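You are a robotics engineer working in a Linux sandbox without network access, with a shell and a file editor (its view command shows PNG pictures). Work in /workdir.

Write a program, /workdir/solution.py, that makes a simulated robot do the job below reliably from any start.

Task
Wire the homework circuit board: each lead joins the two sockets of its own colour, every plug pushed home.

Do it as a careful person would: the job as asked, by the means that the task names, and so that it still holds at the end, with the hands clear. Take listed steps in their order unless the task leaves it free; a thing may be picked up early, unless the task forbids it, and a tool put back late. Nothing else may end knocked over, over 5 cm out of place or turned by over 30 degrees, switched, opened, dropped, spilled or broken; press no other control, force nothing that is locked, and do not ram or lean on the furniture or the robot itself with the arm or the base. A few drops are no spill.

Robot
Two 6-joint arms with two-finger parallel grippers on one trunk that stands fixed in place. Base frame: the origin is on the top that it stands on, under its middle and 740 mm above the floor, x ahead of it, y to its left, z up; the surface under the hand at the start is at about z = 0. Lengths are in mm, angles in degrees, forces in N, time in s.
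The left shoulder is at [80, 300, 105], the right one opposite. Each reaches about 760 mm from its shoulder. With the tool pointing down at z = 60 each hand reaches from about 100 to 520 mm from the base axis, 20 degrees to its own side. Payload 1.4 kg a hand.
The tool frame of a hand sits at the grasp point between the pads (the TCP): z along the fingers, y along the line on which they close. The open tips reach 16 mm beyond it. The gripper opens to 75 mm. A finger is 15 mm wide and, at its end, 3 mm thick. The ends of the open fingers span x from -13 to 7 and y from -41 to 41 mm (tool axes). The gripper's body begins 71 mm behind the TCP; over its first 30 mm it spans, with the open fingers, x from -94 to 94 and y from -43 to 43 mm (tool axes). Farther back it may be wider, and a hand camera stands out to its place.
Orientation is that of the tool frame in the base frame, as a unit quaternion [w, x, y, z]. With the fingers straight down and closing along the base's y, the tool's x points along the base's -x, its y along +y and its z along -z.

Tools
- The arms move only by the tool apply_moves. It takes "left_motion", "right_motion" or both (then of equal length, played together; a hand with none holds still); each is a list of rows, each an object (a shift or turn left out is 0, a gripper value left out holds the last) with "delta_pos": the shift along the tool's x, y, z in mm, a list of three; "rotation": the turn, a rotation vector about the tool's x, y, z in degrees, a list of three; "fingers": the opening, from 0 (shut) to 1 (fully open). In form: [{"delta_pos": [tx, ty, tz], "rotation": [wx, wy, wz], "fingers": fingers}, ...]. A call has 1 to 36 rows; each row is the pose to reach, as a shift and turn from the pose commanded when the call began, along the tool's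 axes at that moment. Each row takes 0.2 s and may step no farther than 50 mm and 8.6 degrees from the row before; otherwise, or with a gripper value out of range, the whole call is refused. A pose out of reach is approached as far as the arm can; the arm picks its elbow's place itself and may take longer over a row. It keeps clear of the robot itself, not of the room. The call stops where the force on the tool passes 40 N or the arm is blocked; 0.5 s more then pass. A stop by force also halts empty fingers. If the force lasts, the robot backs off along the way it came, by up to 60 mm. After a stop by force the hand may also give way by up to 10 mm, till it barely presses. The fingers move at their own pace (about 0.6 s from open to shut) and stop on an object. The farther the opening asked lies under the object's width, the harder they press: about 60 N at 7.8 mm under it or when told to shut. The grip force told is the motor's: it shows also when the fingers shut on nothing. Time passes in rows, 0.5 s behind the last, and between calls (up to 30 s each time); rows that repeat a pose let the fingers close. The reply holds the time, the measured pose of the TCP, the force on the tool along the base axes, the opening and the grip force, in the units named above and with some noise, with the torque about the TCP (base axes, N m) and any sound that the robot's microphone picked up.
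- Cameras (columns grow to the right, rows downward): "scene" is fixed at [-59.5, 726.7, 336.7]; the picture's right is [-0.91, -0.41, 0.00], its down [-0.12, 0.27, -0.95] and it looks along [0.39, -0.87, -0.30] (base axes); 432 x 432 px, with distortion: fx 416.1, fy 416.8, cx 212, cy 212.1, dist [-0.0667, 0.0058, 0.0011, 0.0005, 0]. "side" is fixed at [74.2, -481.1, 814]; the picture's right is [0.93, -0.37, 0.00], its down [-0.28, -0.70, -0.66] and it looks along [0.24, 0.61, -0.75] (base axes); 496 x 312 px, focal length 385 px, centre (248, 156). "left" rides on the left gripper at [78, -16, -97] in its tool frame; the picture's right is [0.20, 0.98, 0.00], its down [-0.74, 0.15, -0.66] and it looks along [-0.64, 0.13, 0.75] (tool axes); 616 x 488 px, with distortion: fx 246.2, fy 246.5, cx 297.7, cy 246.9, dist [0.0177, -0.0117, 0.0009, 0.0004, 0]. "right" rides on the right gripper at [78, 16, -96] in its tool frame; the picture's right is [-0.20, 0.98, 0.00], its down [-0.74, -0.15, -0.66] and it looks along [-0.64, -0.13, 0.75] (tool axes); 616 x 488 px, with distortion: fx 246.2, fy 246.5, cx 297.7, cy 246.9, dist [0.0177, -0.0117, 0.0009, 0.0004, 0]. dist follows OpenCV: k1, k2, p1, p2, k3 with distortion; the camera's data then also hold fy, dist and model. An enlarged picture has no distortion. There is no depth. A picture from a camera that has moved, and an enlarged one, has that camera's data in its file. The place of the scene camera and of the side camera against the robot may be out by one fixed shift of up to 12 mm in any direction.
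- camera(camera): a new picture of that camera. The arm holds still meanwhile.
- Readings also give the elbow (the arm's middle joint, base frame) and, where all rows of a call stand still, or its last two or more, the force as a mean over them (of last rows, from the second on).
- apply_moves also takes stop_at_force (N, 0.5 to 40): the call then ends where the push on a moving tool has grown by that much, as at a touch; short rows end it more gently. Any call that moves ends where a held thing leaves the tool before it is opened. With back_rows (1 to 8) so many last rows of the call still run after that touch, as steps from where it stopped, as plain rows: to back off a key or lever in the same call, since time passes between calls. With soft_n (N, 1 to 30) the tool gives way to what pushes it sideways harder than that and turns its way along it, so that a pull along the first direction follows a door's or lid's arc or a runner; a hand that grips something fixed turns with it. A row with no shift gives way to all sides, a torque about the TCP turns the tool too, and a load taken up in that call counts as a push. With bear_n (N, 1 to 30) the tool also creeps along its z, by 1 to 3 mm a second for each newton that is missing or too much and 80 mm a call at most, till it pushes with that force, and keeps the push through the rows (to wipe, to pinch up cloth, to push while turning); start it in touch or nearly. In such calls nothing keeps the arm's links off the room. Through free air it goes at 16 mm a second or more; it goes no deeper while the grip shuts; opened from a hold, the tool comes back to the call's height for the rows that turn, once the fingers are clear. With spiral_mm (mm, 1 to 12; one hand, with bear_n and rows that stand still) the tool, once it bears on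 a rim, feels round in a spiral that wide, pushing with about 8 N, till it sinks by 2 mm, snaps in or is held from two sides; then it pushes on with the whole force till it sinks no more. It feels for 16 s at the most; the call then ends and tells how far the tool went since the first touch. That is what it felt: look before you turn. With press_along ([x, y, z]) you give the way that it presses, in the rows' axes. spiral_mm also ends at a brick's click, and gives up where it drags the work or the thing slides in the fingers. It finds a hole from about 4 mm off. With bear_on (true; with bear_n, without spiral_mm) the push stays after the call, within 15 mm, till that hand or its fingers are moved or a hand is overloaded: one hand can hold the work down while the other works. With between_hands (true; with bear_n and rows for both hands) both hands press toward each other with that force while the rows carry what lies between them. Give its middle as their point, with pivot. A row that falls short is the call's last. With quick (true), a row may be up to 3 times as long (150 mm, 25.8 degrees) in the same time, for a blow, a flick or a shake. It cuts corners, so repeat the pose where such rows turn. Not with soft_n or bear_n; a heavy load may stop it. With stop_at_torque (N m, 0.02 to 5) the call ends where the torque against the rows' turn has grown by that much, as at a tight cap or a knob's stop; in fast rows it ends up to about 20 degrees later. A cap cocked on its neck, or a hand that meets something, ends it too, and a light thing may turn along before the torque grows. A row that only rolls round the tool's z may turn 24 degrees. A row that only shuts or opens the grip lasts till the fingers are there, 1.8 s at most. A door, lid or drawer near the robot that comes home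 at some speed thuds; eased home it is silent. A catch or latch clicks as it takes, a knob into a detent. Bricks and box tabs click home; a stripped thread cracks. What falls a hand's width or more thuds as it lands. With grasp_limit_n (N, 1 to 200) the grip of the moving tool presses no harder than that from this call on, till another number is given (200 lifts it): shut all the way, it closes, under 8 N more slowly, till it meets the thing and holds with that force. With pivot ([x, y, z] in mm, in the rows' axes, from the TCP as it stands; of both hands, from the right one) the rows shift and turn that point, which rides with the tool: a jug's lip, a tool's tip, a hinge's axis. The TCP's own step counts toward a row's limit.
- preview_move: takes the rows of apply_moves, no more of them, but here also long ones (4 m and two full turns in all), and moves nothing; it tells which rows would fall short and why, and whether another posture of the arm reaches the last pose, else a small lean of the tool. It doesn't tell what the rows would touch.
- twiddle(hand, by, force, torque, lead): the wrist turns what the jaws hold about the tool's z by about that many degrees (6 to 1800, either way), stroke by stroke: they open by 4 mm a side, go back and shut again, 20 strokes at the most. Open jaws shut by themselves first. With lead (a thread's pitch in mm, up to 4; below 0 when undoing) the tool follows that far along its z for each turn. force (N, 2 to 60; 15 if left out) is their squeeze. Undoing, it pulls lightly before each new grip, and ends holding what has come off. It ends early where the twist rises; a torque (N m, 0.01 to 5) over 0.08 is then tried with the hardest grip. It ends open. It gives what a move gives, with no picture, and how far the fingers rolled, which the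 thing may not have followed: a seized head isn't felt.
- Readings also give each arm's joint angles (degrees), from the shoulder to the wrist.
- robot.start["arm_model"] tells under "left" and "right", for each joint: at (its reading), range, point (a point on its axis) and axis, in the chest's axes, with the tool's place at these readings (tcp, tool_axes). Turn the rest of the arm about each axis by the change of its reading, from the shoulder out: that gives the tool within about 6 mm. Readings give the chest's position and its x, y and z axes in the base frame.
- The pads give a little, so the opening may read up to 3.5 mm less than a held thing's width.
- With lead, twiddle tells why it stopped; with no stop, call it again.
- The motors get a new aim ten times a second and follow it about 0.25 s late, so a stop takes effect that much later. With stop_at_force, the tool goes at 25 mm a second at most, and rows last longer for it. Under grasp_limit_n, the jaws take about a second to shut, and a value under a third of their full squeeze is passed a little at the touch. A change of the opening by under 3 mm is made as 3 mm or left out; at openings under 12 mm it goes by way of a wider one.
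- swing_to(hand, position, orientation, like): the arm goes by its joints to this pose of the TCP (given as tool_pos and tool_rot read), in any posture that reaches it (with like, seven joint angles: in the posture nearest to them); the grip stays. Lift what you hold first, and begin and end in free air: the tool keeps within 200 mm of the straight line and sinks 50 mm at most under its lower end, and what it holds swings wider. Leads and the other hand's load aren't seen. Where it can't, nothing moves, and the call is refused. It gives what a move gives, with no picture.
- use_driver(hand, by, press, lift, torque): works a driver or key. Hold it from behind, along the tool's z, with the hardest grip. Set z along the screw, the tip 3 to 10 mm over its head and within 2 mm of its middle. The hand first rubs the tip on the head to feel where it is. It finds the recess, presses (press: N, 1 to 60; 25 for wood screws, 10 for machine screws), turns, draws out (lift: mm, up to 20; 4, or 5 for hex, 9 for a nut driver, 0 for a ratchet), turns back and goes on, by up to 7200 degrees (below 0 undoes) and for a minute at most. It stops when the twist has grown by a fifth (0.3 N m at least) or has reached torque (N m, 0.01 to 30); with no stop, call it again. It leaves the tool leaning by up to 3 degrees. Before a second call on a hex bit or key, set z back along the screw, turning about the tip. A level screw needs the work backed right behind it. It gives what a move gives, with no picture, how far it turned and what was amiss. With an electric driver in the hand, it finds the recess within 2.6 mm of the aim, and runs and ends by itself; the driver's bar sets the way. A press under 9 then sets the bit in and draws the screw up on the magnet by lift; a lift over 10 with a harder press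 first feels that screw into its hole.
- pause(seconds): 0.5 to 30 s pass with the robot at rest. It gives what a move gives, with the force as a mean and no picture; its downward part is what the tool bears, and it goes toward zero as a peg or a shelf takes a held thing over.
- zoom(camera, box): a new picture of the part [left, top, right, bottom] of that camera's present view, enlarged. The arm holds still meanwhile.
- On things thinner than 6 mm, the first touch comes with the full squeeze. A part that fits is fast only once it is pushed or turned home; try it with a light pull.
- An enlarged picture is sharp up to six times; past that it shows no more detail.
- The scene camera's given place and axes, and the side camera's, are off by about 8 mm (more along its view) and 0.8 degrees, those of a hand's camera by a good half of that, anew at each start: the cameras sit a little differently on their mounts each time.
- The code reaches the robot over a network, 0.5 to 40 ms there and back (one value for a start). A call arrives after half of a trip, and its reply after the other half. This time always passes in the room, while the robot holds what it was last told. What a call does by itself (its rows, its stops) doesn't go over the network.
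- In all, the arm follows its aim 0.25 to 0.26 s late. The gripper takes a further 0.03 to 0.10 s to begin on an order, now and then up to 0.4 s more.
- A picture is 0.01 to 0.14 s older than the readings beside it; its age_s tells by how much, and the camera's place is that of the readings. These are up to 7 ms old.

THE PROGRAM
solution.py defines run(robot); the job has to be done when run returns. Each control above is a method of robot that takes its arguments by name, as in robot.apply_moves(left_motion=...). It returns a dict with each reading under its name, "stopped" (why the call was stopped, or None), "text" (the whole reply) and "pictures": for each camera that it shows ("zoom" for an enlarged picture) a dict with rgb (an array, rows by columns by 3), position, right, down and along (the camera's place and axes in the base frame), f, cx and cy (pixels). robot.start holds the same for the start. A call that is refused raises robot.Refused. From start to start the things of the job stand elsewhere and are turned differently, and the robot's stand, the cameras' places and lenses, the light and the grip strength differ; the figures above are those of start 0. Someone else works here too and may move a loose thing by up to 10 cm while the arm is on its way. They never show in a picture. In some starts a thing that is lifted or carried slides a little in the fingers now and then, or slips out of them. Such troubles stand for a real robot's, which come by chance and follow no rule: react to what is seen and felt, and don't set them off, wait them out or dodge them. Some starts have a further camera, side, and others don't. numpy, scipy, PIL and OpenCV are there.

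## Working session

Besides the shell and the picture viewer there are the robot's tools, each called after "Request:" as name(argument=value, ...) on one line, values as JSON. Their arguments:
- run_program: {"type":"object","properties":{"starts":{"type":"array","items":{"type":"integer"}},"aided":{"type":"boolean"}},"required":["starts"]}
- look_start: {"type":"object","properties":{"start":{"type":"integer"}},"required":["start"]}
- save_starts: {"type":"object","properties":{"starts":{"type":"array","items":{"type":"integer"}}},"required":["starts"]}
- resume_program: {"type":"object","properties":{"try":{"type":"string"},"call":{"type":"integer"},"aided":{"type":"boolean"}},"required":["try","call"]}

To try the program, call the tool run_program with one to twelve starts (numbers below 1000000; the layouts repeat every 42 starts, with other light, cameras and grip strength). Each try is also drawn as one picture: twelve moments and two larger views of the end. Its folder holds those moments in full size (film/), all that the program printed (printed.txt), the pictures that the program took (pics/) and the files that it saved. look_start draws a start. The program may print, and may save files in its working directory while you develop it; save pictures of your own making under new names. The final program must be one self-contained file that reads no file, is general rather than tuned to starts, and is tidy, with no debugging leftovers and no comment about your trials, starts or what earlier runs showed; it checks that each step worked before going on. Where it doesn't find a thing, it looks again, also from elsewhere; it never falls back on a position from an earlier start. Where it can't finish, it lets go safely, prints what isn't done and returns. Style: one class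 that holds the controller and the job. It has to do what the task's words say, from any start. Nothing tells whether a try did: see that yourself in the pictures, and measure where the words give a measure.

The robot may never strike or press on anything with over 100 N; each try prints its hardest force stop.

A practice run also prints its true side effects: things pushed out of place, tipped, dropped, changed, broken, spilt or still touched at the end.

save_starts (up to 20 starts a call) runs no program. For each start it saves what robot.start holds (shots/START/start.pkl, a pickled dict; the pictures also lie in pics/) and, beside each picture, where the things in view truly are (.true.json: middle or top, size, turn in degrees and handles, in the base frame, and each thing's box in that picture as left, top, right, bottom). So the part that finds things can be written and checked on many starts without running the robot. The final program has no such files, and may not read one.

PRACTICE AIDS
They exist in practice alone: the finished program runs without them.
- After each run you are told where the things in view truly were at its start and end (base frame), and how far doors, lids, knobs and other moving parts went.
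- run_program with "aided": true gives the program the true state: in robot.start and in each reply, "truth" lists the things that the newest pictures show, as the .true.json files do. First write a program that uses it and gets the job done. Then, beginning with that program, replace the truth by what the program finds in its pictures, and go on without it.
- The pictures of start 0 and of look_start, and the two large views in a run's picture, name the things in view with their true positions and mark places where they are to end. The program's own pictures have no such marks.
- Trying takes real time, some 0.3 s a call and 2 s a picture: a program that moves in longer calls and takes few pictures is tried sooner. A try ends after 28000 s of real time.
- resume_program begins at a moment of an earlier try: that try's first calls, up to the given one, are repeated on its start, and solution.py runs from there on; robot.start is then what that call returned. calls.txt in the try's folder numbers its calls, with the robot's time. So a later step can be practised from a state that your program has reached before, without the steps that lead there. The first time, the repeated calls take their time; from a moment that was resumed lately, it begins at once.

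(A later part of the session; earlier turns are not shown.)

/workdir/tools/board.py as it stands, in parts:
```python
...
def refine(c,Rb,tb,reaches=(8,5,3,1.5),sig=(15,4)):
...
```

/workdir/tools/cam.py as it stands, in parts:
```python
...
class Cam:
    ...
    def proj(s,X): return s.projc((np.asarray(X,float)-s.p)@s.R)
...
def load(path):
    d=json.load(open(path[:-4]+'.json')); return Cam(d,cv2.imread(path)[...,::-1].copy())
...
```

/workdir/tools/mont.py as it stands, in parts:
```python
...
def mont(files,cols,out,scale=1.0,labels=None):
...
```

```bash
cd /workdir; cat > tools/fitdata.py <<'E'
import sys,glob,pickle,time; sys.path.insert(0,'/workdir/tools')
from cam import *; from kin import *; from mont import mont; import board
np.set_printoptions(precision=1,suppress=True,linewidth=200)
for s in range(4):
    st,Rb,tb,log=pickle.load(open(f'/workdir/runs/007_start{s}/log.pkl','rb'))
    out=[]; last={}
    for h,r,c in log:
        c=Cam(c['pictures'][h]); best=None
        cands=[(Rb,tb)]+([last[h]] if h in last else [])
        for R,t in cands:
          for dy in (0,-10,10):
            for dz in (0,-10,10):
              f=board.refine(c,c.R.T@R,c.R.T@(t+R@[0,dy,dz]-c.p))
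              if f and (best is None or f['inl'].sum()>best['inl'].sum()): best=f
        f=best
        if f is None or f['inl'].sum()<70: print(h,'fail', f and f['inl'].sum()); continue
        last[h]=(c.R@f['R'],c.p+c.R@f['t'])
        print(s,h,f['inl'].sum(),f['ok'].sum(),round(f['rms'],2),last[h][1]-tb,np.degrees(Rot.from_matrix(last[h][0]@Rb.T).as_rotvec()),np.array(r[h+'_joint angles']))
        c.rgb=None
        out.append((h,{k:v for k,v in r.items() if k not in('pictures','truth')},c,f))
    pickle.dump((st,Rb,tb,out),open(f'/workdir/viz/fit{s}.pkl','wb'))
E
python3 tools/fitdata.py
```

```text
0 left 128 169 0.29 [  4.1 -12.7  19.6] [-1.2 -3.4 -1.1] [  6.7 -19.7   0.  129.6  48.4  77.7 -44.5]
0 left 147 147 0.26 [  1.  -12.2   8.3] [-2.7 -1.3 -0.5] [ 42.5   7.2   0.  107.   55.4 107.9  42.9]
0 left 162 169 0.25 [  1.1 -14.4   6.2] [-2.7 -2.  -0.2] [ 47.2  11.6   0.   99.4  58.3 104.1  35.8]
0 left 218 232 0.24 [ -0.2 -16.3   6.7] [-2.7 -2.  -0.6] [ 50.5   1.7   0.   94.7  70.4 116.7  71.6]
0 left 213 237 0.25 [ -2.7 -14.    1.5] [-2.7 -1.1 -0. ] [ 55.9  23.1   0.   73.7  71.9 128.   83.2]
0 left 219 228 0.22 [ 5.9 -9.8 13. ] [-1.9 -3.  -0.4] [20.1  5.6  0.  94.  64.6 88.8 27.8]
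0 left 101 116 0.27 [  7.5 -11.2  11.5] [-1.2 -3.5  0.2] [ 16.2   8.6   0.   88.2  77.1  90.  -27.3]
0 left 239 245 0.25 [ -0.1 -11.4  18.6] [-1.4 -2.4 -0.8] [ 24.1 -23.    0.  135.4  28.3 106.3   4.8]
0 left 144 175 0.26 [ 7.2 -6.3 17.8] [-1.  -3.9 -0.7] [  1.9  -7.6   0.  109.2  53.5  57.6 -39.8]
0 left 132 137 0.24 [  0.7 -11.8   4.4] [-2.8 -1.3 -0. ] [48.2 17.7  0.  93.8 63.9 99.3 52.7]
0 left 226 236 0.26 [  1.5 -13.8  12.3] [-2.2 -2.1 -0.2] [ 39.9 -12.7   0.  115.5  58.4 118.5  43.2]
0 left 143 153 0.25 [  3.5 -11.9  11.9] [-2.4 -2.8 -0.4] [ 35.9  -0.1   0.  112.2  49.4  88.6  24.1]
0 left 147 161 0.29 [  4.3 -14.2  15.7] [-2.1 -3.2 -0.6] [ 32.  -18.    0.  117.1  58.2  99.4  13.8]
0 left 199 209 0.27 [  3.4 -16.   12.7] [-2.3 -2.7 -0.7] [ 36.5  -5.4   0.  104.7  56.5  98.2  23.4]
0 left 182 210 0.3 [ -2.7 -12.1  -3.4] [-2.6 -2.1  0.1] [ 64.1  31.9   0.   70.1  76.6 122.1  69.5]
0 left 245 252 0.22 [  3.5 -10.6  17. ] [-1.5 -2.8 -0.6] [ 22.2 -16.    0.  118.5  43.5 101.8  16.3]
right fail 30
0 right 152 162 0.22 [ -1.7  -9.4 -15.8] [0.5 3.8 2.9] [ 53.1  44.7   0.   50.1  68.9 101.5  56.1]
0 right 121 149 0.28 [-12.3   3.6 -16.2] [1.8 0.1 4.7] [ 32.   -7.1   0.  118.   31.5  82.2 -11.8]
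0 right 140 154 0.26 [ -1.1  -8.1 -21.4] [0.1 1.  2.6] [ 57.7  27.7   0.   78.9  53.7 103.1  47.5]
0 right 190 220 0.26 [ -1.2  -6.3 -21. ] [-0.1  1.1  3.6] [54.5 17.6  0.  80.1 47.  97.  21.7]
0 right 174 178 0.22 [-12.4  -4.3 -14. ] [0.7 4.7 3.8] [ 34.6  12.7   0.  102.3  35.6 103.9  13.8]
0 right 146 156 0.29 [ -1.7  -5.3 -26.7] [-0.   0.6  3.9] [ 57.7   9.3   0.  107.1  35.2 108.6  14.1]
0 right 225 236 0.25 [-12.6  -2.1 -25.6] [-0.2  2.6  4. ] [ 43.1  -7.    0.  116.   31.8 106.2  27.5]
0 right 229 245 0.27 [  4.3 -13.3 -25.7] [-1.9  4.7  2.9] [ 67.3  30.6   0.   73.5  49.4 132.2  52.6]
0 right 112 115 0.29 [-11.3  -1.4  -7.3] [2.1 3.9 3.1] [ 33.7  22.4   0.   80.7  61.   86.4 -20.1]
0 right 97 106 0.28 [-10.1  -6.8  -4.3] [2.2 4.2 2.1] [33.1 34.2  0.  63.4 74.8 98.3 -2.6]
0 right 145 171 0.29 [-10.4  -4.  -23.6] [0.8 1.8 2.9] [51.6 10.5  0.  92.7 59.1 96.  38.4]
0 right 181 207 0.29 [-11.5  -4.5 -18.3] [0.7 2.3 3.8] [41.   8.   0.  94.7 45.  98.7  2.8]
0 right 131 144 0.26 [ -4.3  -8.9 -21.6] [0.4 1.8 2.3] [57.7 32.6  0.  62.4 71.2 97.6 49.2]
0 right 222 244 0.24 [  1.1 -13.9 -25.3] [-1.2  5.1  2.1] [ 63.4  37.    0.   69.5  61.  130.8  80.7]
0 right 122 139 0.27 [-8.8 -4.  -7.2] [2.2 3.6 2.3] [38.  29.3  0.  71.5 67.7 82.4  9.2]
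1 left 124 164 0.26 [  1.8  -5.4 -10.3] [ 0.8 -0.4  0.4] [-15.9  -5.    0.  117.5  62.1  65.8 -92.5]
1 left 138 146 0.26 [ 8.8  0.4 -3.5] [ 0.3 -1.2  0.3] [ 31.  -15.7   0.  128.8  48.6  99.7  10.9]
1 left 122 123 0.25 [ 7.3 -0.2 -2.1] [-0.2 -2.7  0.1] [ 40.1 -14.2   0.  125.2  54.2  99.2  13.7]
1 left 200 215 0.25 [ 8.5 -1.9 -9.6] [-0.  -0.7  0.4] [-28.5 -31.2   0.  132.8  46.4  65.  -37.5]
1 left 165 203 0.29 [11.4  2.1  3. ] [-0.6 -2.3  0.3] [ 64.5  20.5   0.   81.8  69.  123.4  62.5]
1 left 187 203 0.24 [12.4  4.   1.7] [-0.2 -2.1  0.9] [ 59.7 -10.1   0.  111.4  58.4 124.5  68.2]
1 left 223 225 0.21 [ 6.4  0.3 -8. ] [ 0.6 -0.5  0.4] [  8.6  -0.8   0.  100.3  65.8  83.1   6.3]
1 left 115 124 0.23 [ 3.7 -1.  -9.2] [ 0.7 -0.7  0.3] [  5.4   7.5   0.   89.3  77.6  87.1 -53.8]
1 left 233 236 0.23 [ 9.3 -0.5 -5.5] [0.4 0.  0.8] [  0.3 -26.1   0.  137.7  26.8  83.1 -21.9]
1 left 145 170 0.27 [ 8.6  1.8 -4.9] [ 0.4 -0.9 -0.1] [ 34.   -9.6   0.  105.9  80.3  96.   30.2]
1 left 161 203 0.27 [ 0.4 -5.2 -8.7] [0.8 0.9 0.1] [-10.6   6.4   0.   93.5  78.1  50.4 -77.9]
1 left 208 215 0.22 [10.   2.3 -5.5] [ 0.4 -0.9  0.7] [ 15.  -30.7   0.  128.2  50.  100.2   4.8]
1 left 130 153 0.27 [ 5.9 -3.  -6.3] [ 0.6 -0.6  0.5] [ 20.4 -14.1   0.  123.9  56.6  77.5 -15. ]
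1 left 176 190 0.29 [ 7.6 -0.  -8. ] [ 0.3 -1.4  0.8] [  3.2 -25.7   0.  122.2  60.   83.8 -21.8]
1 left 186 200 0.25 [ 7.7 -1.  -6.2] [ 0.2 -1.1  0.5] [ 18.5 -20.8   0.  116.7  59.8  82.  -11.3]
1 left 245 251 0.22 [ 8.4 -0.9 -6.6] [ 0.5 -0.1  0.8] [  0.7 -19.2   0.  120.4  44.4  78.6 -16.2]
1 right 154 157 0.2 [ 5.  12.   0.5] [-3.   0.2 -4. ] [ 69.4  50.9   0.   40.4  76.3 110.   70.7]
1 right 249 260 0.22 [ 4.6  7.6 -1.6] [-3.3 -0.2 -4.2] [ 69.6  38.6   0.   46.9  69.8 116.9  57.5]
1 right 248 251 0.19 [  0.5  12.9 -12.9] [-3.5  0.7 -4.2] [ 59.9  10.    0.  104.   51.3 118.9  52.3]
1 right 129 138 0.22 [ -0.9  13.8 -12.1] [-3.1  0.7 -4.1] [55.8 13.9  0.  91.6 59.4 97.2 17.7]
1 right 72 74 0.17 [ -3.2  14.4 -11.5] [-2.9  1.1 -3.9] [ 52.4  22.4   0.   80.9  74.  100.8  25.8]
1 right 239 258 0.24 [ 2.2  9.5 -9.7] [-3.4  0.4 -4.1] [ 65.9  15.1   0.   84.1  64.  119.6  47.6]
1 right 136 143 0.19 [ 0.2 14.3 -9.2] [-2.5  1.  -3.7] [56.  24.   0.  79.3 63.  90.4 43.4]
1 right 253 261 0.21 [ 2.8 11.9 -7.4] [-3.5  0.3 -4.4] [ 65.9  20.4   0.   92.1  46.3 123.7  49.2]
1 right 135 143 0.21 [ -0.5  14.3 -11.7] [-3.   0.6 -4.1] [56.6 11.6  0.  96.2 49.  97.   4.3]
1 right 156 162 0.21 [  2.3  15.  -14. ] [-3.1  0.4 -4.7] [ 61.5  -7.1   0.  128.3   8.9  96.   -6.5]
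1 right 258 264 0.17 [ 3.3 11.8  0.4] [-3.3  0.2 -4.2] [ 68.4  46.9   0.   48.8  60.6 122.5  40.8]
1 right 161 168 0.19 [-1.9 12.6 -8.9] [-2.9  0.7 -3.9] [56.1 25.6  0.  69.4 63.9 95.8 17.3]
1 right 145 160 0.25 [  2.8  15.9 -10.6] [-3.2  0.3 -4.2] [ 68.1   7.    0.  107.2  46.6 108.   18.6]
1 right 144 156 0.23 [  3.7  13.7 -10.5] [-2.9  0.3 -4.2] [ 65.5   5.8   0.  101.   47.7  98.2   7.2]
1 right 255 257 0.21 [ 3.8 13.  -5.3] [-3.3  0.1 -4.6] [ 69.5  18.5   0.  100.2  23.  117.5  43.7]
1 right 184 203 0.25 [ 3.  14.9 -5.8] [-2.8  0.5 -4. ] [64.5 25.2  0.  82.5 55.9 94.4 38.2]
2 left 209 225 0.27 [-1.8 -3.7 -5.1] [-0.3  1.4 -1.3] [-11.2 -34.3   0.  136.7  61.2  71.2 -64. ]
2 left 258 263 0.21 [-1.2 14.1 -4.6] [ 2.1  2.8 -0.9] [ 62.4   5.4   0.   95.6  71.9 128.7  89.8]
2 left 248 255 0.2 [-6.7  2.7 -8.3] [ 0.5  2.8 -1.5] [ 14.8 -12.2   0.  110.5  66.1  87.4  22. ]
2 left 154 167 0.24 [-5.   1.7 -5.6] [ 0.4  2.1 -1.3] [  9.5  -8.1   0.  105.2  77.   89.3 -35. ]
2 left 225 239 0.23 [-0.3 -2.4 -4.3] [-0.4  1.  -1.1] [-11.5 -18.5   0.  116.3  66.8  52.9 -56.6]
2 left 228 237 0.21 [ -3.1   7.7 -10.5] [ 1.5  2.4 -1.5] [ 36.8 -24.5   0.  118.7  61.6  97.4  22.4]
2 left 270 272 0.18 [ -5.4   3.2 -13.8] [ 1.1  2.7 -1.3] [ 14.3 -35.3   0.  129.   50.9  96.5   8.7]
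2 left 197 204 0.19 [-1.5  6.6 -5.9] [ 1.4  3.3 -1.4] [ 38.   -3.2   0.  115.5  55.5 105.3  30.2]
2 left 241 248 0.18 [-2.4  7.8 -7.8] [ 1.2  2.3 -1.4] [ 28.4 -12.1   0.  113.6  55.4  98.3  -3.1]
2 left 197 205 0.22 [-6.7  0.1 -7.7] [ 0.3  2.8 -1.4] [  9.8 -13.1   0.  113.7  72.9  89.7   5.5]
2 left 217 247 0.24 [-0.3 -3.5 -5.6] [-0.3  1.2 -1.1] [-16.7 -33.2   0.  128.   65.   54.3 -50.3]
2 left 226 229 0.18 [ 3.2 12.2  2.9] [ 1.9  2.7 -0.9] [ 58.   26.1   0.   82.3  56.3 119.   70.1]
2 left 191 204 0.19 [-1.1  2.7 -6.6] [ 0.4  2.4 -1.4] [ 24.  -14.    0.  124.3  62.8  82.3 -14.6]
2 left 202 203 0.14 [-2.4  4.3 -5.3] [ 0.9  3.1 -1.6] [ 33.4   2.2   0.  111.7  54.7  95.7  63.8]
2 left 262 265 0.23 [ 3.  16.5  2.5] [ 2.4  2.4 -0.6] [ 70.1  22.1   0.   79.4  75.2 131.3  76.7]
2 left 210 214 0.18 [-2.8  6.2 -5.5] [ 0.9  2.4 -1.5] [ 27.4  -3.4   0.  104.8  68.8  97.3 -14.9]
2 right 84 105 0.29 [-6.5 17.5 -3.3] [ 0.3 -2.8  2.9] [47.2 15.6  0.  89.9 58.2 90.3 -5.9]
2 right 88 96 0.29 [-7.7 11.7 -7.2] [0.7 0.5 3.7] [45.  26.8  0.  74.8 73.1 99.5 10. ]
2 right 167 187 0.29 [ 0.9 15.3 -5.5] [-0.4 -2.5  3.5] [ 56.7   5.8   0.   96.4  48.6 107.9  18.1]
2 right 213 234 0.22 [ 8.   4.7 -5.4] [-0.9  1.9  2.6] [ 74.4  48.1   0.   50.8  80.  132.3  97.6]
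2 right 117 129 0.28 [-4.3 19.4 -2.3] [ 1.4 -1.2  3.8] [50.6 23.8  0.  80.  62.9 85.6 22.8]
2 right 208 226 0.22 [ 2.8  9.7 -8.1] [0.  0.9 3.5] [ 68.4  33.1   0.   60.   79.9 115.7  80.7]
2 right 74 113 0.31 [ 3.4 32.5  1. ] [-0.3 -0.5  5.5] [ 70.2 -20.1   0.  136.6  21.  106.    3.9]
2 right 145 148 0.22 [10.9 13.7 -3.2] [ 0.3 -0.6  3.5] [ 69.7  43.4   0.   53.3  67.  109.8  69.6]
2 right 161 192 0.26 [ 5.6 15.1 -2.1] [-0.7 -2.4  2.9] [ 59.   11.    0.  106.1  28.6 110.2  21.1]
2 right 88 120 0.29 [-4.9 20.2 -1.4] [ 0.5 -2.9  3.4] [ 48.1  11.8   0.   96.   47.8  87.6 -16.6]
2 right 94 109 0.28 [ 0.2 27.5 10.4] [ 0.8 -1.1  3. ] [ 44.8  -6.3   0.  126.7  13.6  67.2 -32.6]
2 right 211 217 0.22 [11.4 14.5  0.7] [-0.9  0.7  2.9] [ 69.7  34.4   0.   70.4  48.1 119.4  33.3]
2 right 98 125 0.27 [-6.1 28.4 -6.5] [ 1.9 -0.9  5.4] [ 59.4   6.7   0.  106.5  56.8  93.   18. ]
2 right 145 151 0.2 [ 6.6 19.  -2.6] [ 0.6 -1.3  4. ] [ 67.6  39.4   0.   58.1  65.  104.5  39.3]
2 right 134 148 0.3 [-1.8 20.  -1.8] [ 1.3 -1.7  4.3] [51.9 24.8  0.  70.9 62.8 89.  -0.4]
2 right 85 114 0.31 [-7.6 24.1 -3.3] [ 0.3 -3.8  3.4] [ 55.3  -0.1   0.  115.6  39.2  97.3  -7.5]
3 left 154 198 0.28 [-2.8 -0.9 -2.9] [ 3.5 -2.4 -0.4] [  3.9 -18.1   0.  128.3  52.6  71.9 -60.3]
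3 left 147 148 0.18 [  1.1 -15.8  15.6] [-0.2 -3.6 -0.6] [ 47.1  -1.2   0.  116.   52.7 106.3  35.7]
3 left 154 159 0.2 [  1.4 -17.   16.6] [-0.6 -3.6 -0.5] [ 53.4   2.8   0.  109.5  56.4 103.6  33.4]
3 left 242 244 0.22 [  7.6 -18.2  19.8] [-1.  -3.9 -0.5] [ 55.6  -8.8   0.  104.9  67.  114.3  62.5]
3 left 228 232 0.21 [  4.9 -21.5  17.7] [-1.7 -3.6 -0.6] [ 64.7  13.    0.   86.9  68.7 127.9  83.1]
3 left 240 248 0.21 [ 6.1 -7.1  6.3] [ 1.3 -3.4 -0.4] [23.6  1.5  0.  98.3 64.4 88.3 25. ]
3 left 115 133 0.26 [ 2.3 -3.1  0.7] [ 2.1 -2.7 -1.2] [ 19.2   6.6   0.   90.5  76.7  89.5 -33.2]
3 left 249 250 0.17 [ 2.5 -5.1 11.1] [ 1.4 -2.7  1.2] [ 24.6 -26.7   0.  137.8  28.5 102.5   0.3]
3 left 194 227 0.27 [ 0.6  3.7 -4.1] [ 3.3 -2.8 -0.3] [  3.7  -6.2   0.  107.2  59.6  54.7 -49.5]
3 left 133 135 0.19 [  1.9 -19.5  15.6] [-0.7 -3.6 -0.5] [ 54.3   9.    0.  104.9  62.1  99.2  52.2]
3 left 231 237 0.2 [  6.6 -10.7  16.1] [ 0.3 -3.3  0.2] [ 41.8 -20.    0.  121.1  56.9 116.2  36.2]
3 left 149 156 0.19 [  2.  -11.8  14.5] [ 0.4 -3.7 -0.2] [ 39.1  -6.7   0.  118.4  50.1  85.3  14. ]
3 left 188 190 0.25 [ 6.6 -6.9 12.4] [ 0.9 -3.5  0.1] [ 31.8 -23.7   0.  120.8  59.5  97.1   8.2]
3 left 181 188 0.26 [  5.3 -11.2  14.7] [ 0.3 -3.3 -0. ] [ 39.5 -12.5   0.  111.   56.8  94.8  15.8]
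3 left 266 267 0.17 [ 5.9 -4.6  9.5] [ 1.4 -3.1  0.8] [ 22.8 -19.9   0.  121.1  43.5  96.2   8.4]
3 left 161 161 0.17 [  0.9 -13.8  12.5] [ 0.3 -3.6 -0.4] [ 42.8   8.    0.  103.9  54.  103.8  23.1]
3 right 188 211 0.23 [ 13.3 -12.5 -23.7] [-0.   3.4 -1.9] [ 49.6 -23.1   0.  129.4  36.4 101.2  12.9]
3 right 151 158 0.19 [  8.7 -22.5 -15.6] [-0.6  2.3 -2.4] [ 64.1  24.6   0.   82.9  56.  106.9  60.2]
3 right 245 252 0.2 [  7.7 -19.1 -19. ] [-0.2  3.1 -2.2] [ 62.9  13.6   0.   84.6  50.6 108.6  40.5]
3 right 229 231 0.19 [ 16.8 -14.6 -15. ] [ 0.3  2.9 -2.3] [ 44.   -2.2   0.  118.   39.5 111.3  29.6]
3 right 181 185 0.16 [  7.1 -18.8 -10.1] [-0.9  2.6 -2.9] [ 54.3  45.4   0.   49.9  80.4 102.5  33.8]
3 right 255 258 0.19 [ 15.6 -17.2 -18.4] [ 0.2  2.4 -1.8] [ 60.1 -14.2   0.  120.4  45.2 121.1  52.5]
3 right 269 272 0.17 [ 12.4 -19.3  -9.4] [ 0.5  1.8 -1.6] [ 72.5  34.6   0.   66.4  65.2 136.8  70.6]
3 right 176 183 0.23 [ 12.1 -14.1 -19.8] [-0.3  4.  -2.6] [ 41.5   5.5   0.  101.8  56.5  91.4  -3.5]
3 right 95 99 0.18 [ 14.3 -15.9 -15.5] [-0.4  3.1 -2.7] [38.8 14.9  0.  91.2 68.3 99.4  8.1]
3 right 230 243 0.23 [ 12.5 -15.4 -17.9] [ 0.1  3.  -2.2] [ 52.4  -2.2   0.  104.3  50.8 110.5  23.9]
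3 right 146 156 0.2 [  5.8 -26.6 -15.6] [-1.1  2.  -2.7] [ 64.   29.5   0.   66.9  72.2 101.   64.5]
3 right 264 265 0.17 [ 11.4 -23.8  -5.4] [-0.   1.2 -2. ] [ 69.   41.7   0.   61.3  80.7 132.2 104.9]
3 right 130 139 0.21 [  8.5 -17.6 -19.4] [-0.9  3.5 -2.7] [44.7 14.5  0.  92.3 60.2 86.1 25.1]
3 right 253 257 0.18 [ 10.8 -25.5 -12.6] [-0.5  1.7 -2.5] [ 63.5  24.1   0.   73.4  75.7 115.7  81.5]
3 right 196 204 0.2 [  5.5 -26.2 -13.8] [-1.2  2.5 -2.8] [63.5 40.2  0.  51.9 77.  96.8 41. ]
3 right 229 236 0.18 [ 10.8 -23.8  -9.8] [-0.3  1.6 -2.6] [ 62.2  36.1   0.   60.4  77.4 117.9  67. ]
```

```bash
cd /workdir; cat > /tmp/t.py <<'E'
import sys,glob,pickle,time; sys.path.insert(0,'/workdir/tools')
from cam import *; from kin import *; import board
from scipy.optimize import least_squares
np.set_printoptions(precision=2,suppress=True,linewidth=200)
def rvec(R): return np.degrees(Rot.from_matrix(R).as_rotvec())
def torques(arm,q):
    p,R,P,A=arm.fk(q,True)
    pts=[(P[1]+P[2])/2,P[2],(P[2]+P[3])/2,P[3],P[4],p+R@[-44,0,-120]]; m=[1.0,.5,.6,.35,.4,.9]; first=[1,1,2,2,3,5]
    return np.array([sum(mm*np.dot(A[i],np.cross(c-P[i],[0,0,-9.81e-3])) for c,mm,f in zip(pts,m,first) if f>=i) for i in range(6)])
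for s in range(4):
  st,Rb,tb,out=pickle.load(open(f'/workdir/viz/fit{s}.pkl','rb'))
  if s==1: Rb2=rv([0,0,-22]); tb2=np.array([457,132,45.])+Rb2@[-50,0,0]
  for h in ('left','right'):
    arm=Arm(st['arm_model'][h],np.array(st['chest position']))
    D=[(r,c,f) for hh,r,c,f in out if hh==h and f['inl'].sum()>120]
    Rb_,tb_=(Rb2,tb2) if (s,h)==(1,'right') else (Rb,tb)
    pre=[]
    for r,c,f in D:
        q=np.array(r[h+'_joint angles'])[[0,1,3,4,5,6]]; p0,R0_=arm.fk(q)
        q,e=arm.ik(np.array(r[h+'_tool_pos']),q2R(r[h+'_tool_rot']),q,False); p0,R0_=arm.fk(q)
        pre.append((q,R0_.T@(c.p-p0),R0_.T@c.R,torques(arm,q),f))
    for mode in (0,1):
      def res(x,raw=False):
        rr=[];ra=[]
        for q,pc,Rc,tau,f in pre:
            p,R=arm.fk(q+x[:6]+mode*x[17:23]*tau); cp=p+R@(pc+x[6:9]); cR=R@rv(x[9:12])@Rc
            Rw=cR@f['R']; tw=cp+cR@f['t']*(1+x[16]/100)
            e=np.r_[tw-tb_-x[12:15],rvec(Rw@(rv([0,0,x[15]])@Rb_).T)]; ra.append(e)
            rr+=list(e/[1,1,1,.25,.4,.25])
        if raw: return np.array(ra)
        return np.r_[rr,x[:6]/3,x[6:9]/3,x[9:12]/.4,x[12:15]/[.5,.5,2],x[15]/.3,x[16]/2,x[17:]/1]
      o=least_squares(res,np.zeros(23)); x=o.x; e=res(x,True)
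      print(s,h,mode,len(D),'rms',np.sqrt((e**2).mean(0)),'dq',x[:6],'cam',x[6:12],'b',x[12:16],'sc',round(x[16],2),'k',x[17:] if mode else '')
E
python3 /tmp/t.py
```

```text
0 left 0 15 rms [0.61 1.22 1.19 0.19 0.6  0.21] dq [-0.44  1.52 -1.47  3.15  1.35  0.44] cam [ 1.48 -0.51  2.36  0.44  0.37  0.01] b [-0.98  0.24 -1.6   0.54] sc 0.33 k 
0 left 1 15 rms [0.48 1.23 0.6  0.17 0.58 0.21] dq [-0.55  2.14 -4.52  3.49  1.17  0.4 ] cam [ 1.33 -0.55  3.49  0.37  0.23  0.01] b [-0.58  0.04 -2.42  0.59] sc 0.05 k [-0.   -0.06  0.53 -0.58  0.37 -0.  ]
0 right 0 13 rms [0.6  0.89 0.98 0.21 1.37 0.37] dq [ 1.97  1.41 -1.73 -0.74  4.11  2.89] cam [-5.97  2.14 -5.12  0.02  0.42 -0.06] b [ 0.48  0.06 -3.38  1.03] sc -2.35 k 
0 right 1 13 rms [0.54 0.88 0.7  0.22 1.36 0.36] dq [ 2.03  0.9  -0.55 -1.12  4.18  2.95] cam [-5.67  2.15 -5.93  0.03  0.58 -0.06] b [ 0.33 -0.07 -2.86  0.99] sc -2.11 k [-0.    0.04 -0.19  0.42 -1.1   0.  ]
1 left 0 15 rms [0.52 0.72 0.78 0.22 0.59 0.23] dq [-0.44  0.64 -0.29  0.09 -1.31 -0.44] cam [ 0.96 -0.29 -6.69 -0.28  0.45  0.01] b [ 0.29 -0.22 -1.77  0.21] sc -1.06 k 
1 left 1 15 rms [0.44 0.71 0.46 0.19 0.59 0.22] dq [-0.46  0.32 -0.11  0.27 -1.33 -0.51] cam [ 0.56 -0.21 -5.95 -0.28  0.33  0.01] b [-0.03 -0.05 -1.74  0.17] sc -1.15 k [-0.    0.05 -0.03  0.03  1.03  0.  ]
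1 right 0 15 rms [0.96 1.07 1.33 0.2  0.26 0.11] dq [ 0.48 -0.34  0.32 -2.2  -1.05  1.11] cam [ 2.31 -2.6  -0.85  0.1  -0.54  0.13] b [0.98 0.99 3.24 0.59] sc -2.28 k 
1 right 1 15 rms [0.82 0.86 0.44 0.22 0.21 0.1 ] dq [ 0.73 -2.55  2.38 -2.43 -0.6   1.23] cam [ 2.1  -1.64 -0.02 -0.06 -0.23  0.09] b [0.6  0.45 3.64 0.7 ] sc -1.37 k [-0.    0.13 -0.19  0.33  0.69  0.  ]
2 left 0 16 rms [0.57 0.67 1.35 0.22 0.33 0.12] dq [ 0.69 -0.74  1.29 -2.53  0.74  1.48] cam [-1.51 -1.41 -1.39  0.3  -0.48  0.04] b [ 1.08 -0.19  0.99 -0.57] sc -1.76 k 
2 left 1 16 rms [0.49 0.52 0.49 0.17 0.31 0.09] dq [ 0.89 -1.69  2.61 -2.71  0.99  1.74] cam [-2.26 -1.23 -1.32  0.41 -0.4   0.03] b [ 0.44  0.06  1.05 -0.52] sc -1.82 k [-0.    0.14 -0.19  0.41  0.08 -0.  ]
2 right 0 8 rms [1.15 0.63 0.28 0.16 0.78 0.25] dq [-0.18  1.76 -1.06  1.44  1.06  4.21] cam [  3.37  -1.96 -11.44  -0.53  -0.05   0.16] b [-0.14  0.05 -2.32 -0.5 ] sc -2.01 k 
2 right 1 8 rms [1.12 0.64 0.22 0.17 0.79 0.24] dq [-0.08  1.33 -0.78  1.36  1.13  4.26] cam [  3.36  -2.1  -10.33  -0.51  -0.15   0.17] b [-0.16  0.01 -2.19 -0.47] sc -1.82 k [-0.    0.03 -0.07  0.59  0.78 -0.  ]
3 left 0 15 rms [0.6  0.88 0.67 0.15 0.19 0.17] dq [-2.19  1.12 -1.09  2.89 -3.27 -0.23] cam [ 1.39  3.61  3.22 -0.25 -0.58 -0.14] b [-0.46 -0.17  0.06  1.03] sc 0.75 k 
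3 left 1 15 rms [0.6  0.85 0.65 0.16 0.19 0.17] dq [-2.2   1.23 -0.1   2.83 -3.27 -0.26] cam [ 1.63  3.65  2.68 -0.24 -0.55 -0.14] b [-0.44 -0.18  0.38  1.02] sc 0.82 k [-0.   -0.02 -0.19  0.07 -0.31  0.  ]
3 right 0 15 rms [1.03 0.91 1.05 0.22 0.35 0.1 ] dq [ 1.05  0.12  0.03 -2.52  0.19 -2.87] cam [ 2.81  3.16 -5.44  0.35 -0.66 -0.16] b [ 0.97  0.54 -0.2   1.03] sc -2.16 k 
3 right 1 15 rms [0.72 0.91 0.4  0.2  0.32 0.1 ] dq [ 1.26 -1.36  1.64 -2.97  0.44 -2.9 ] cam [ 2.67  3.4  -5.35  0.36 -0.41 -0.17] b [ 0.57  0.06 -0.14  1.2 ] sc -1.59 k [ 0.    0.09 -0.16  0.48  0.23  0.  ]
```

```bash
cd /workdir; cat > /tmp/t.py <<'E'
import sys,glob,pickle,time; sys.path.insert(0,'/workdir/tools')
from cam import *; from kin import *; from mont import mont
np.set_printoptions(precision=2,suppress=True,linewidth=200)
ims=[]
for s in range(30):
    st=pickle.load(open(f'/workdir/shots/{s}/start.pkl','rb'))
    for h in ('left','right'):
        c=Cam(st['pictures'][h]); p=np.array(st[h+'_tool_pos']); R=q2R(st[h+'_tool_rot'])
        if h=='left': print(s,R.T@(c.p-p),(R.T@c.R)[:,2],c.rgb.shape,c.K[0,0],c.K[:2,2],c.dist[:2], st[h+'_width'])
        im=c.rgb[...,::-1].copy()
        for y in (-37.5,37.5):
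            for x in (6,-5):
                cv2.circle(im,tuple(np.int32(c.proj(p+R@[x,y,16]).round())),1,(0,0,255),-1)
        if s<12: ims.append(im)
mont(ims,6,'/workdir/viz/b.png',.5)
E
python3 /tmp/t.py
```

```text
0 [ 77.48 -16.6  -98.29] [-0.64  0.13  0.75] (488, 616, 3) 246.2 [297.7 246.9] [ 0.02 -0.01] 75.1
1 [ 77.44 -16.75 -98.  ] [-0.64  0.13  0.75] (488, 616, 3) 246.2 [297.7 246.9] [ 0.02 -0.01] 74.9
2 [ 77.67 -16.8  -97.75] [-0.64  0.13  0.75] (488, 616, 3) 246.2 [297.7 246.9] [ 0.02 -0.01] 74.9
3 [ 77.44 -16.55 -97.81] [-0.64  0.13  0.75] (488, 616, 3) 246.2 [297.7 246.9] [ 0.02 -0.01] 74.9
4 [ 77.58 -16.8  -98.1 ] [-0.64  0.13  0.75] (488, 616, 3) 246.2 [297.7 246.9] [ 0.02 -0.01] 74.9
5 [ 77.28 -16.9  -98.06] [-0.64  0.14  0.75] (488, 616, 3) 246.2 [297.7 246.9] [ 0.02 -0.01] 75.2
6 [ 77.17 -16.9  -97.89] [-0.64  0.14  0.75] (488, 616, 3) 246.2 [297.7 246.9] [ 0.02 -0.01] 74.9
7 [ 77.47 -17.1  -97.7 ] [-0.64  0.13  0.75] (488, 616, 3) 246.2 [297.7 246.9] [ 0.02 -0.01] 74.9
8 [ 77.27 -16.9  -97.91] [-0.64  0.14  0.75] (488, 616, 3) 246.2 [297.7 246.9] [ 0.02 -0.01] 74.9
9 [ 77.27 -16.89 -97.86] [-0.64  0.13  0.75] (488, 616, 3) 246.2 [297.7 246.9] [ 0.02 -0.01] 75.1
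10 [ 77.37 -16.7  -97.84] [-0.64  0.13  0.75] (488, 616, 3) 246.2 [297.7 246.9] [ 0.02 -0.01] 75.0
11 [ 77.37 -16.89 -97.71] [-0.64  0.13  0.75] (488, 616, 3) 246.2 [297.7 246.9] [ 0.02 -0.01] 75.0
12 [ 77.24 -16.85 -97.96] [-0.64  0.13  0.76] (488, 616, 3) 246.2 [297.7 246.9] [ 0.02 -0.01] 75.1
13 [ 77.38 -16.9  -98.15] [-0.64  0.13  0.75] (488, 616, 3) 246.2 [297.7 246.9] [ 0.02 -0.01] 75.0
14 [ 77.25 -17.05 -97.96] [-0.64  0.13  0.75] (488, 616, 3) 246.2 [297.7 246.9] [ 0.02 -0.01] 74.9
15 [ 77.48 -16.99 -97.99] [-0.64  0.13  0.75] (488, 616, 3) 246.2 [297.7 246.9] [ 0.02 -0.01] 75.1
16 [ 77.58 -16.9  -98.05] [-0.64  0.13  0.75] (488, 616, 3) 246.2 [297.7 246.9] [ 0.02 -0.01] 75.0
17 [ 77.68 -16.59 -98.  ] [-0.64  0.13  0.75] (488, 616, 3) 246.2 [297.7 246.9] [ 0.02 -0.01] 75.1
18 [ 77.64 -16.65 -97.6 ] [-0.64  0.13  0.75] (488, 616, 3) 246.2 [297.7 246.9] [ 0.02 -0.01] 75.0
19 [ 77.34 -16.75 -97.96] [-0.64  0.13  0.75] (488, 616, 3) 246.2 [297.7 246.9] [ 0.02 -0.01] 75.0
20 [ 77.33 -16.95 -97.74] [-0.64  0.13  0.75] (488, 616, 3) 246.2 [297.7 246.9] [ 0.02 -0.01] 75.1
21 [ 77.61 -16.75 -97.72] [-0.64  0.13  0.75] (488, 616, 3) 246.2 [297.7 246.9] [ 0.02 -0.01] 74.9
22 [ 77.07 -16.79 -97.83] [-0.64  0.14  0.75] (488, 616, 3) 246.2 [297.7 246.9] [ 0.02 -0.01] 75.1
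23 [ 77.31 -16.54 -97.86] [-0.64  0.13  0.75] (488, 616, 3) 246.2 [297.7 246.9] [ 0.02 -0.01] 75.0
24 [ 77.37 -16.89 -97.82] [-0.64  0.14  0.75] (488, 616, 3) 246.2 [297.7 246.9] [ 0.02 -0.01] 75.0
25 [ 77.34 -16.95 -97.76] [-0.64  0.13  0.75] (488, 616, 3) 246.2 [297.7 246.9] [ 0.02 -0.01] 75.0
26 [ 77.47 -16.9  -97.99] [-0.64  0.13  0.75] (488, 616, 3) 246.2 [297.7 246.9] [ 0.02 -0.01] 74.9
27 [ 77.27 -16.4  -97.89] [-0.64  0.13  0.75] (488, 616, 3) 246.2 [297.7 246.9] [ 0.02 -0.01] 75.0
28 [ 77.34 -16.95 -98.07] [-0.64  0.13  0.75] (488, 616, 3) 246.2 [297.7 246.9] [ 0.02 -0.01] 74.9
29 [ 77.75 -17.05 -98.16] [-0.64  0.13  0.75] (488, 616, 3) 246.2 [297.7 246.9] [ 0.02 -0.01] 75.0
```

View /workdir/viz/b.png

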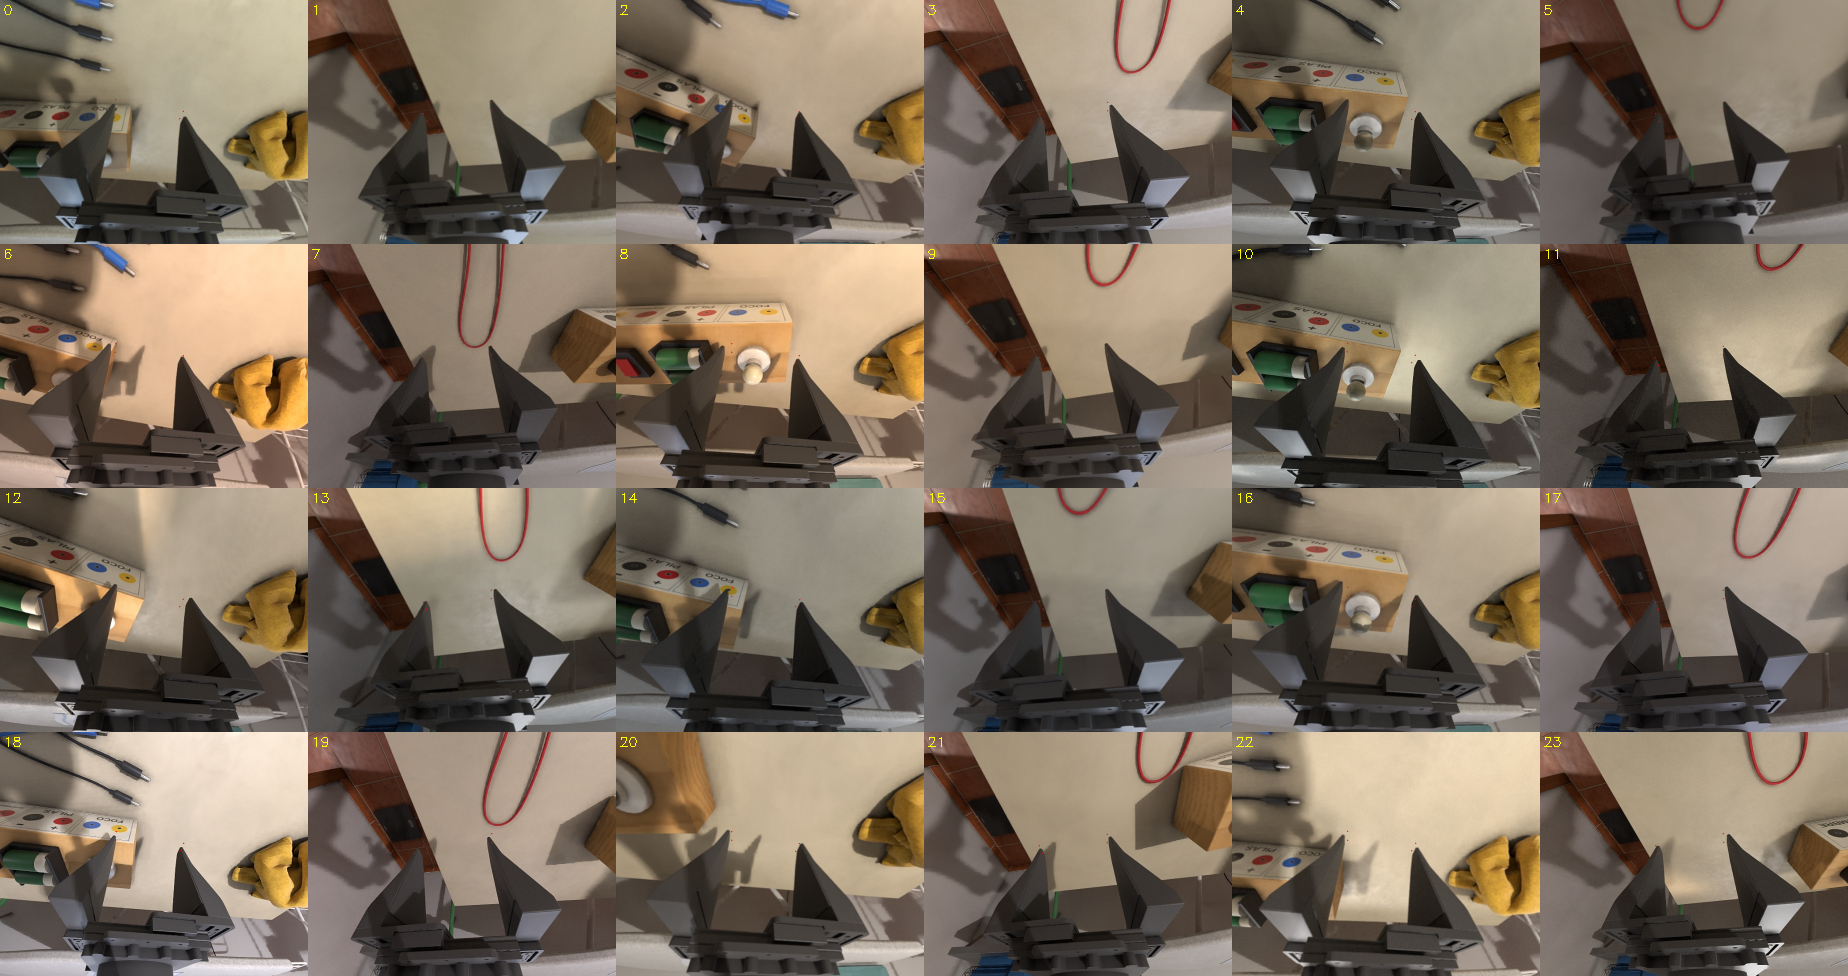

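```bash
cd /workdir; cat > /tmp/t2.py <<'E'
import sys,glob,pickle,time; sys.path.insert(0,'/workdir/tools')
from cam import *; from kin import *; import board
from scipy.optimize import least_squares
np.set_printoptions(precision=2,suppress=True,linewidth=200)
def rvec(R): return np.degrees(Rot.from_matrix(R).as_rotvec())
def bfk(arm,Q):
    n=len(Q); R=np.tile(np.eye(3),(n,1,1)); t=np.zeros((n,3)); P=[];A=[]
    for i in range(6):
        P.append(R@arm.pt[i]+t); A.append(R@arm.ax[i])
        Ri=rv(np.outer(Q[:,i]-arm.at[i],arm.ax[i]))
        t=t+np.einsum('nij,nj->ni',R,arm.pt[i]-Ri@arm.pt[i]); R=R@Ri
    return R@arm.tcp+t,R@arm.R,P,A
def torques(arm,Q):
    p,R,P,A=bfk(arm,Q)
    pts=[(P[1]+P[2])/2,P[2],(P[2]+P[3])/2,P[3],P[4],p+R@[-44,0,-120]]; m=[1.0,.5,.6,.35,.4,.9]; first=[1,1,2,2,3,5]
    return np.array([sum(mm*(A[i]*np.cross(c-P[i],[0,0,-9.81e-3])).sum(1) for c,mm,f in zip(pts,m,first) if f>=i) for i in range(6)]).T
sets=[]
for s in range(4):
  st,Rb,tb,out=pickle.load(open(f'/workdir/viz/fit{s}.pkl','rb'))
  if s==1: Rb2=rv([0,0,-22]); tb2=np.array([457,132,45.])+Rb2@[-50,0,0]
  for h in ('left','right'):
    arm=Arm(st['arm_model'][h],np.array(st['chest position']))
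    D=[(r,c,f) for hh,r,c,f in out if hh==h and f['inl'].sum()>125]
    Rb_,tb_=(Rb2,tb2) if (s,h)==(1,'right') else (Rb,tb)
    Q=[];PC=[];RC=[];FR=[];FT=[]
    for r,c,f in D:
        q=np.array(r[h+'_joint angles'])[[0,1,3,4,5,6]]
        q,e=arm.ik(np.array(r[h+'_tool_pos']),q2R(r[h+'_tool_rot']),q,False); p0,R0_=arm.fk(q)
        Q.append(q);PC.append(R0_.T@(c.p-p0));RC.append(R0_.T@c.R);FR.append(f['R']);FT.append(f['t'])
    Q=np.array(Q); sets.append((arm,Q,np.array(PC),np.array(RC),np.array(FR),np.array(FT),torques(arm,Q),Rb_,tb_))
for mode in ('none','sag','sag1'):
  def res(X,raw=False):
    g=X[:8]; rr=[g[2:]/1];ra=[]
    for k,(arm,Q,PC,RC,FR,FT,tau,Rb_,tb_) in enumerate(sets):
        x=X[8+k*16:][:16]
        kk={'none':0*g[2:],'sag':g[2:],'sag1':g[2:]*x[15]}[mode]
        p,R,_,_=bfk(arm,Q+x[:6]+kk*tau); cp=p+np.einsum('nij,nj->ni',R,PC+x[6:9]); cR=R@rv(x[9:12])@RC
        Rw=cR@FR; tw=cp+np.einsum('nij,nj->ni',cR,FT)*(1+g[0]/100)
        e=np.c_[tw-tb_-np.r_[x[12:14],g[1]],rvec(Rw@(rv([0,0,x[14]])@Rb_).T)]; ra.append(e)
        rr+=[(e/[.7,.8,.6,.2,.7,.2]).ravel(),x[:6]/2,x[6:9]/4,x[9:12]/.4,x[12:14]/.5,[x[14]/.3,(x[15]-1)/.3]]
    if raw: return ra
    return np.concatenate(rr)
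  X0=np.zeros(8+16*8); X0[8+15::16]=1
  o=least_squares(res,X0); X=o.x; print(mode,o.cost,X[:8])
  for k,e in enumerate(res(X,True)): print('  ',np.sqrt((e**2).mean(0)),X[8+k*16:][:16])
E
time python3 /tmp/t2.py
```

```text
none 545.963596181249 [-1.15 -3.03 -0.   -0.    0.    0.    0.   -0.  ]
   [0.65 1.24 1.14 0.15 0.85 0.2 ] [-0.3   1.13 -0.38  2.3   1.42  0.5  -0.33 -0.02  5.57  0.34  0.1  -0.01 -2.48  0.94  0.52  1.  ]
   [0.58 1.11 0.92 0.12 1.46 0.27] [ 1.93  1.3  -1.72 -0.91  4.01  2.56 -3.42  2.35 -7.1   0.19  0.33  0.04  1.05  0.58  1.1   1.  ]
   [0.39 0.76 0.63 0.23 0.49 0.21] [-0.44  0.72 -0.07 -0.21 -1.35 -0.36  1.33 -0.51 -6.46 -0.33  0.41  0.02  0.39 -0.31  0.29  1.  ]
   [1.05 0.83 1.15 0.19 0.6  0.14] [ 0.42 -0.11  0.78 -2.73 -1.35  1.21  3.8  -2.68 -1.34  0.07 -0.49  0.12  1.89  2.15  0.6   1.  ]
   [0.47 0.72 0.96 0.17 0.81 0.11] [ 0.61 -0.12  1.18 -2.72  0.67  1.39 -1.15 -1.4  -2.08  0.45 -0.2  -0.02  2.16 -0.66 -0.61  1.  ]
   [0.92 0.46 0.29 0.16 0.78 0.24] [ -0.22   1.85  -0.81   1.12   1.03   4.22   4.69  -1.79 -14.47  -0.5   -0.1    0.22  -0.11   0.15  -0.61   1.  ]
   [0.91 1.3  0.72 0.14 0.32 0.16] [-2.17  1.12 -0.17  2.08 -3.33 -0.12 -2.28  4.1   5.63 -0.24 -0.51 -0.08 -1.95  0.74  1.06  1.  ]
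   [0.85 0.84 0.85 0.17 0.68 0.1 ] [ 0.96  0.51 -0.12 -2.6   0.1  -2.94  3.77  2.89 -7.9   0.15 -0.45 -0.17  1.89  1.42  1.15  1.  ]
sag 480.89098948673717 [-1.1  -1.8   0.    0.07  0.2  -0.05  0.48  0.  ]
   [0.74 1.26 1.37 0.19 0.95 0.19] [-0.22  0.3  -1.24  2.42  1.53  0.54 -0.71 -0.36  5.81  0.3   0.1  -0.01 -3.    1.18  0.51  1.  ]
   [0.47 1.15 0.53 0.15 1.52 0.25] [ 2.08 -0.04 -2.18 -1.02  4.22  2.56 -4.39  3.02 -5.76  0.29  0.52  0.03  0.77  0.28  1.14  1.  ]
   [0.31 0.7  0.37 0.19 0.51 0.2 ] [-0.44  0.26 -1.27  0.12 -1.33 -0.35  0.75 -0.53 -6.4  -0.33  0.39  0.02  0.2  -0.22  0.3   1.  ]
   [0.88 0.84 0.7  0.18 0.56 0.12] [ 0.53 -1.39  0.2  -2.66 -1.14  1.21  2.93 -2.2  -0.33  0.06 -0.31  0.1   1.4   1.49  0.67  1.  ]
   [0.38 0.66 0.72 0.12 0.71 0.1 ] [ 0.73 -0.69  0.02 -2.35  0.8   1.52 -1.36 -1.41 -1.61  0.47 -0.24 -0.03  1.78 -0.5  -0.57  1.  ]
   [0.92 0.51 0.23 0.13 0.87 0.27] [ -0.07   0.54  -1.27   0.93   1.24   4.14   4.17  -1.26 -13.23  -0.35  -0.03   0.2   -0.26  -0.11  -0.51   1.  ]
   [0.85 1.26 0.89 0.14 0.25 0.16] [-2.18  0.47 -1.27  2.37 -3.29 -0.13 -2.36  3.7   6.05 -0.29 -0.52 -0.07 -2.32  0.96  1.07  1.  ]
   [0.62 0.79 0.52 0.15 0.59 0.09] [ 1.09 -0.81 -0.57 -2.7   0.29 -3.03  3.1   3.28 -7.03  0.25 -0.27 -0.18  1.33  0.79  1.28  1.  ]
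sag1 411.59537991903994 [-0.96 -0.6  -0.    0.12 -0.25  0.26 -0.06  0.  ]
   [0.47 1.22 0.75 0.15 0.82 0.2 ] [-0.4   1.88 -2.09  3.12  1.3   0.52  0.33 -0.08  5.24  0.35  0.   -0.02 -1.62  0.52  0.6  -0.52]
   [0.45 1.24 0.45 0.15 1.53 0.24] [ 2.11 -0.37  0.01 -1.21  4.34  2.56 -4.19  3.29 -6.58  0.25  0.61  0.02  0.55  0.08  1.13  0.71]
   [0.32 0.72 0.46 0.16 0.51 0.21] [-0.47  0.14  0.62  0.01 -1.33 -0.37  1.29 -0.83 -7.41 -0.37  0.42  0.03 -0.03 -0.12  0.32  0.61]
   [0.89 0.81 0.3  0.21 0.52 0.11] [ 0.6  -2.17  2.86 -2.79 -0.92  1.24  2.89 -1.87 -0.87 -0.12 -0.15  0.1   0.91  0.84  0.7   0.96]
   [0.39 0.78 0.43 0.13 0.55 0.1 ] [ 0.78 -1.21  2.7  -2.66  0.92  1.56 -1.11 -1.57 -3.12  0.48 -0.21 -0.03  1.14 -0.21 -0.57  1.01]
   [0.95 0.48 0.25 0.13 0.84 0.27] [ -0.1    0.81   0.11   1.04   1.24   4.16   4.39  -1.41 -14.49  -0.44   0.     0.2   -0.26  -0.1   -0.53   0.44]
   [0.77 1.26 0.6  0.14 0.3  0.16] [-2.18  1.2  -0.82  2.57 -3.34 -0.07 -2.    3.93  5.12 -0.27 -0.55 -0.07 -1.69  0.55  1.11 -0.11]
   [0.53 0.85 0.25 0.18 0.57 0.09] [ 1.14 -1.41  1.95 -3.02  0.36 -3.05  2.88  3.59 -8.15  0.28 -0.08 -0.19  0.77  0.21  1.3   0.76]
real	0m9.384s
user	0m12.754s
sys	0m0.106s
```

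```bash
cd /workdir; cat > /tmp/t.py <<'E'
import sys,glob,pickle,time; sys.path.insert(0,'/workdir/tools')
from cam import *; from kin import *; from mont import mont
np.set_printoptions(precision=2,suppress=True,linewidth=200)
ims=[];ims2=[]
for s in range(4):
    st,Rb,tb,log=pickle.load(open(f'/workdir/runs/007_start{s}/log.pkl','rb'))
    for h in ('left','right'):
        P=[c['pictures'][h]['rgb'] for hh,r,c in log if hh==h][:6]
        G=np.array([p.max(-1) for p in P],np.float32)
        M=np.sort(G,0)[-2].astype(np.uint8)
        ims.append(cv2.cvtColor(M,cv2.COLOR_GRAY2BGR)); ims2.append(ims[-1][180:270,195:405])
mont(ims[:4],4,'/workdir/viz/b.png',.75); mont(ims2,3,'/workdir/viz/a.png',3)
a=cv2.imread('/workdir/viz/a.png'); b=cv2.imread('/workdir/viz/b.png'); w=min(a.shape[1],b.shape[1]); cv2.imwrite('/workdir/viz/a.png',np.vstack([a[:,:w],b[:,:w]]))
E
python3 /tmp/t.py
```

```text
(no output)
```

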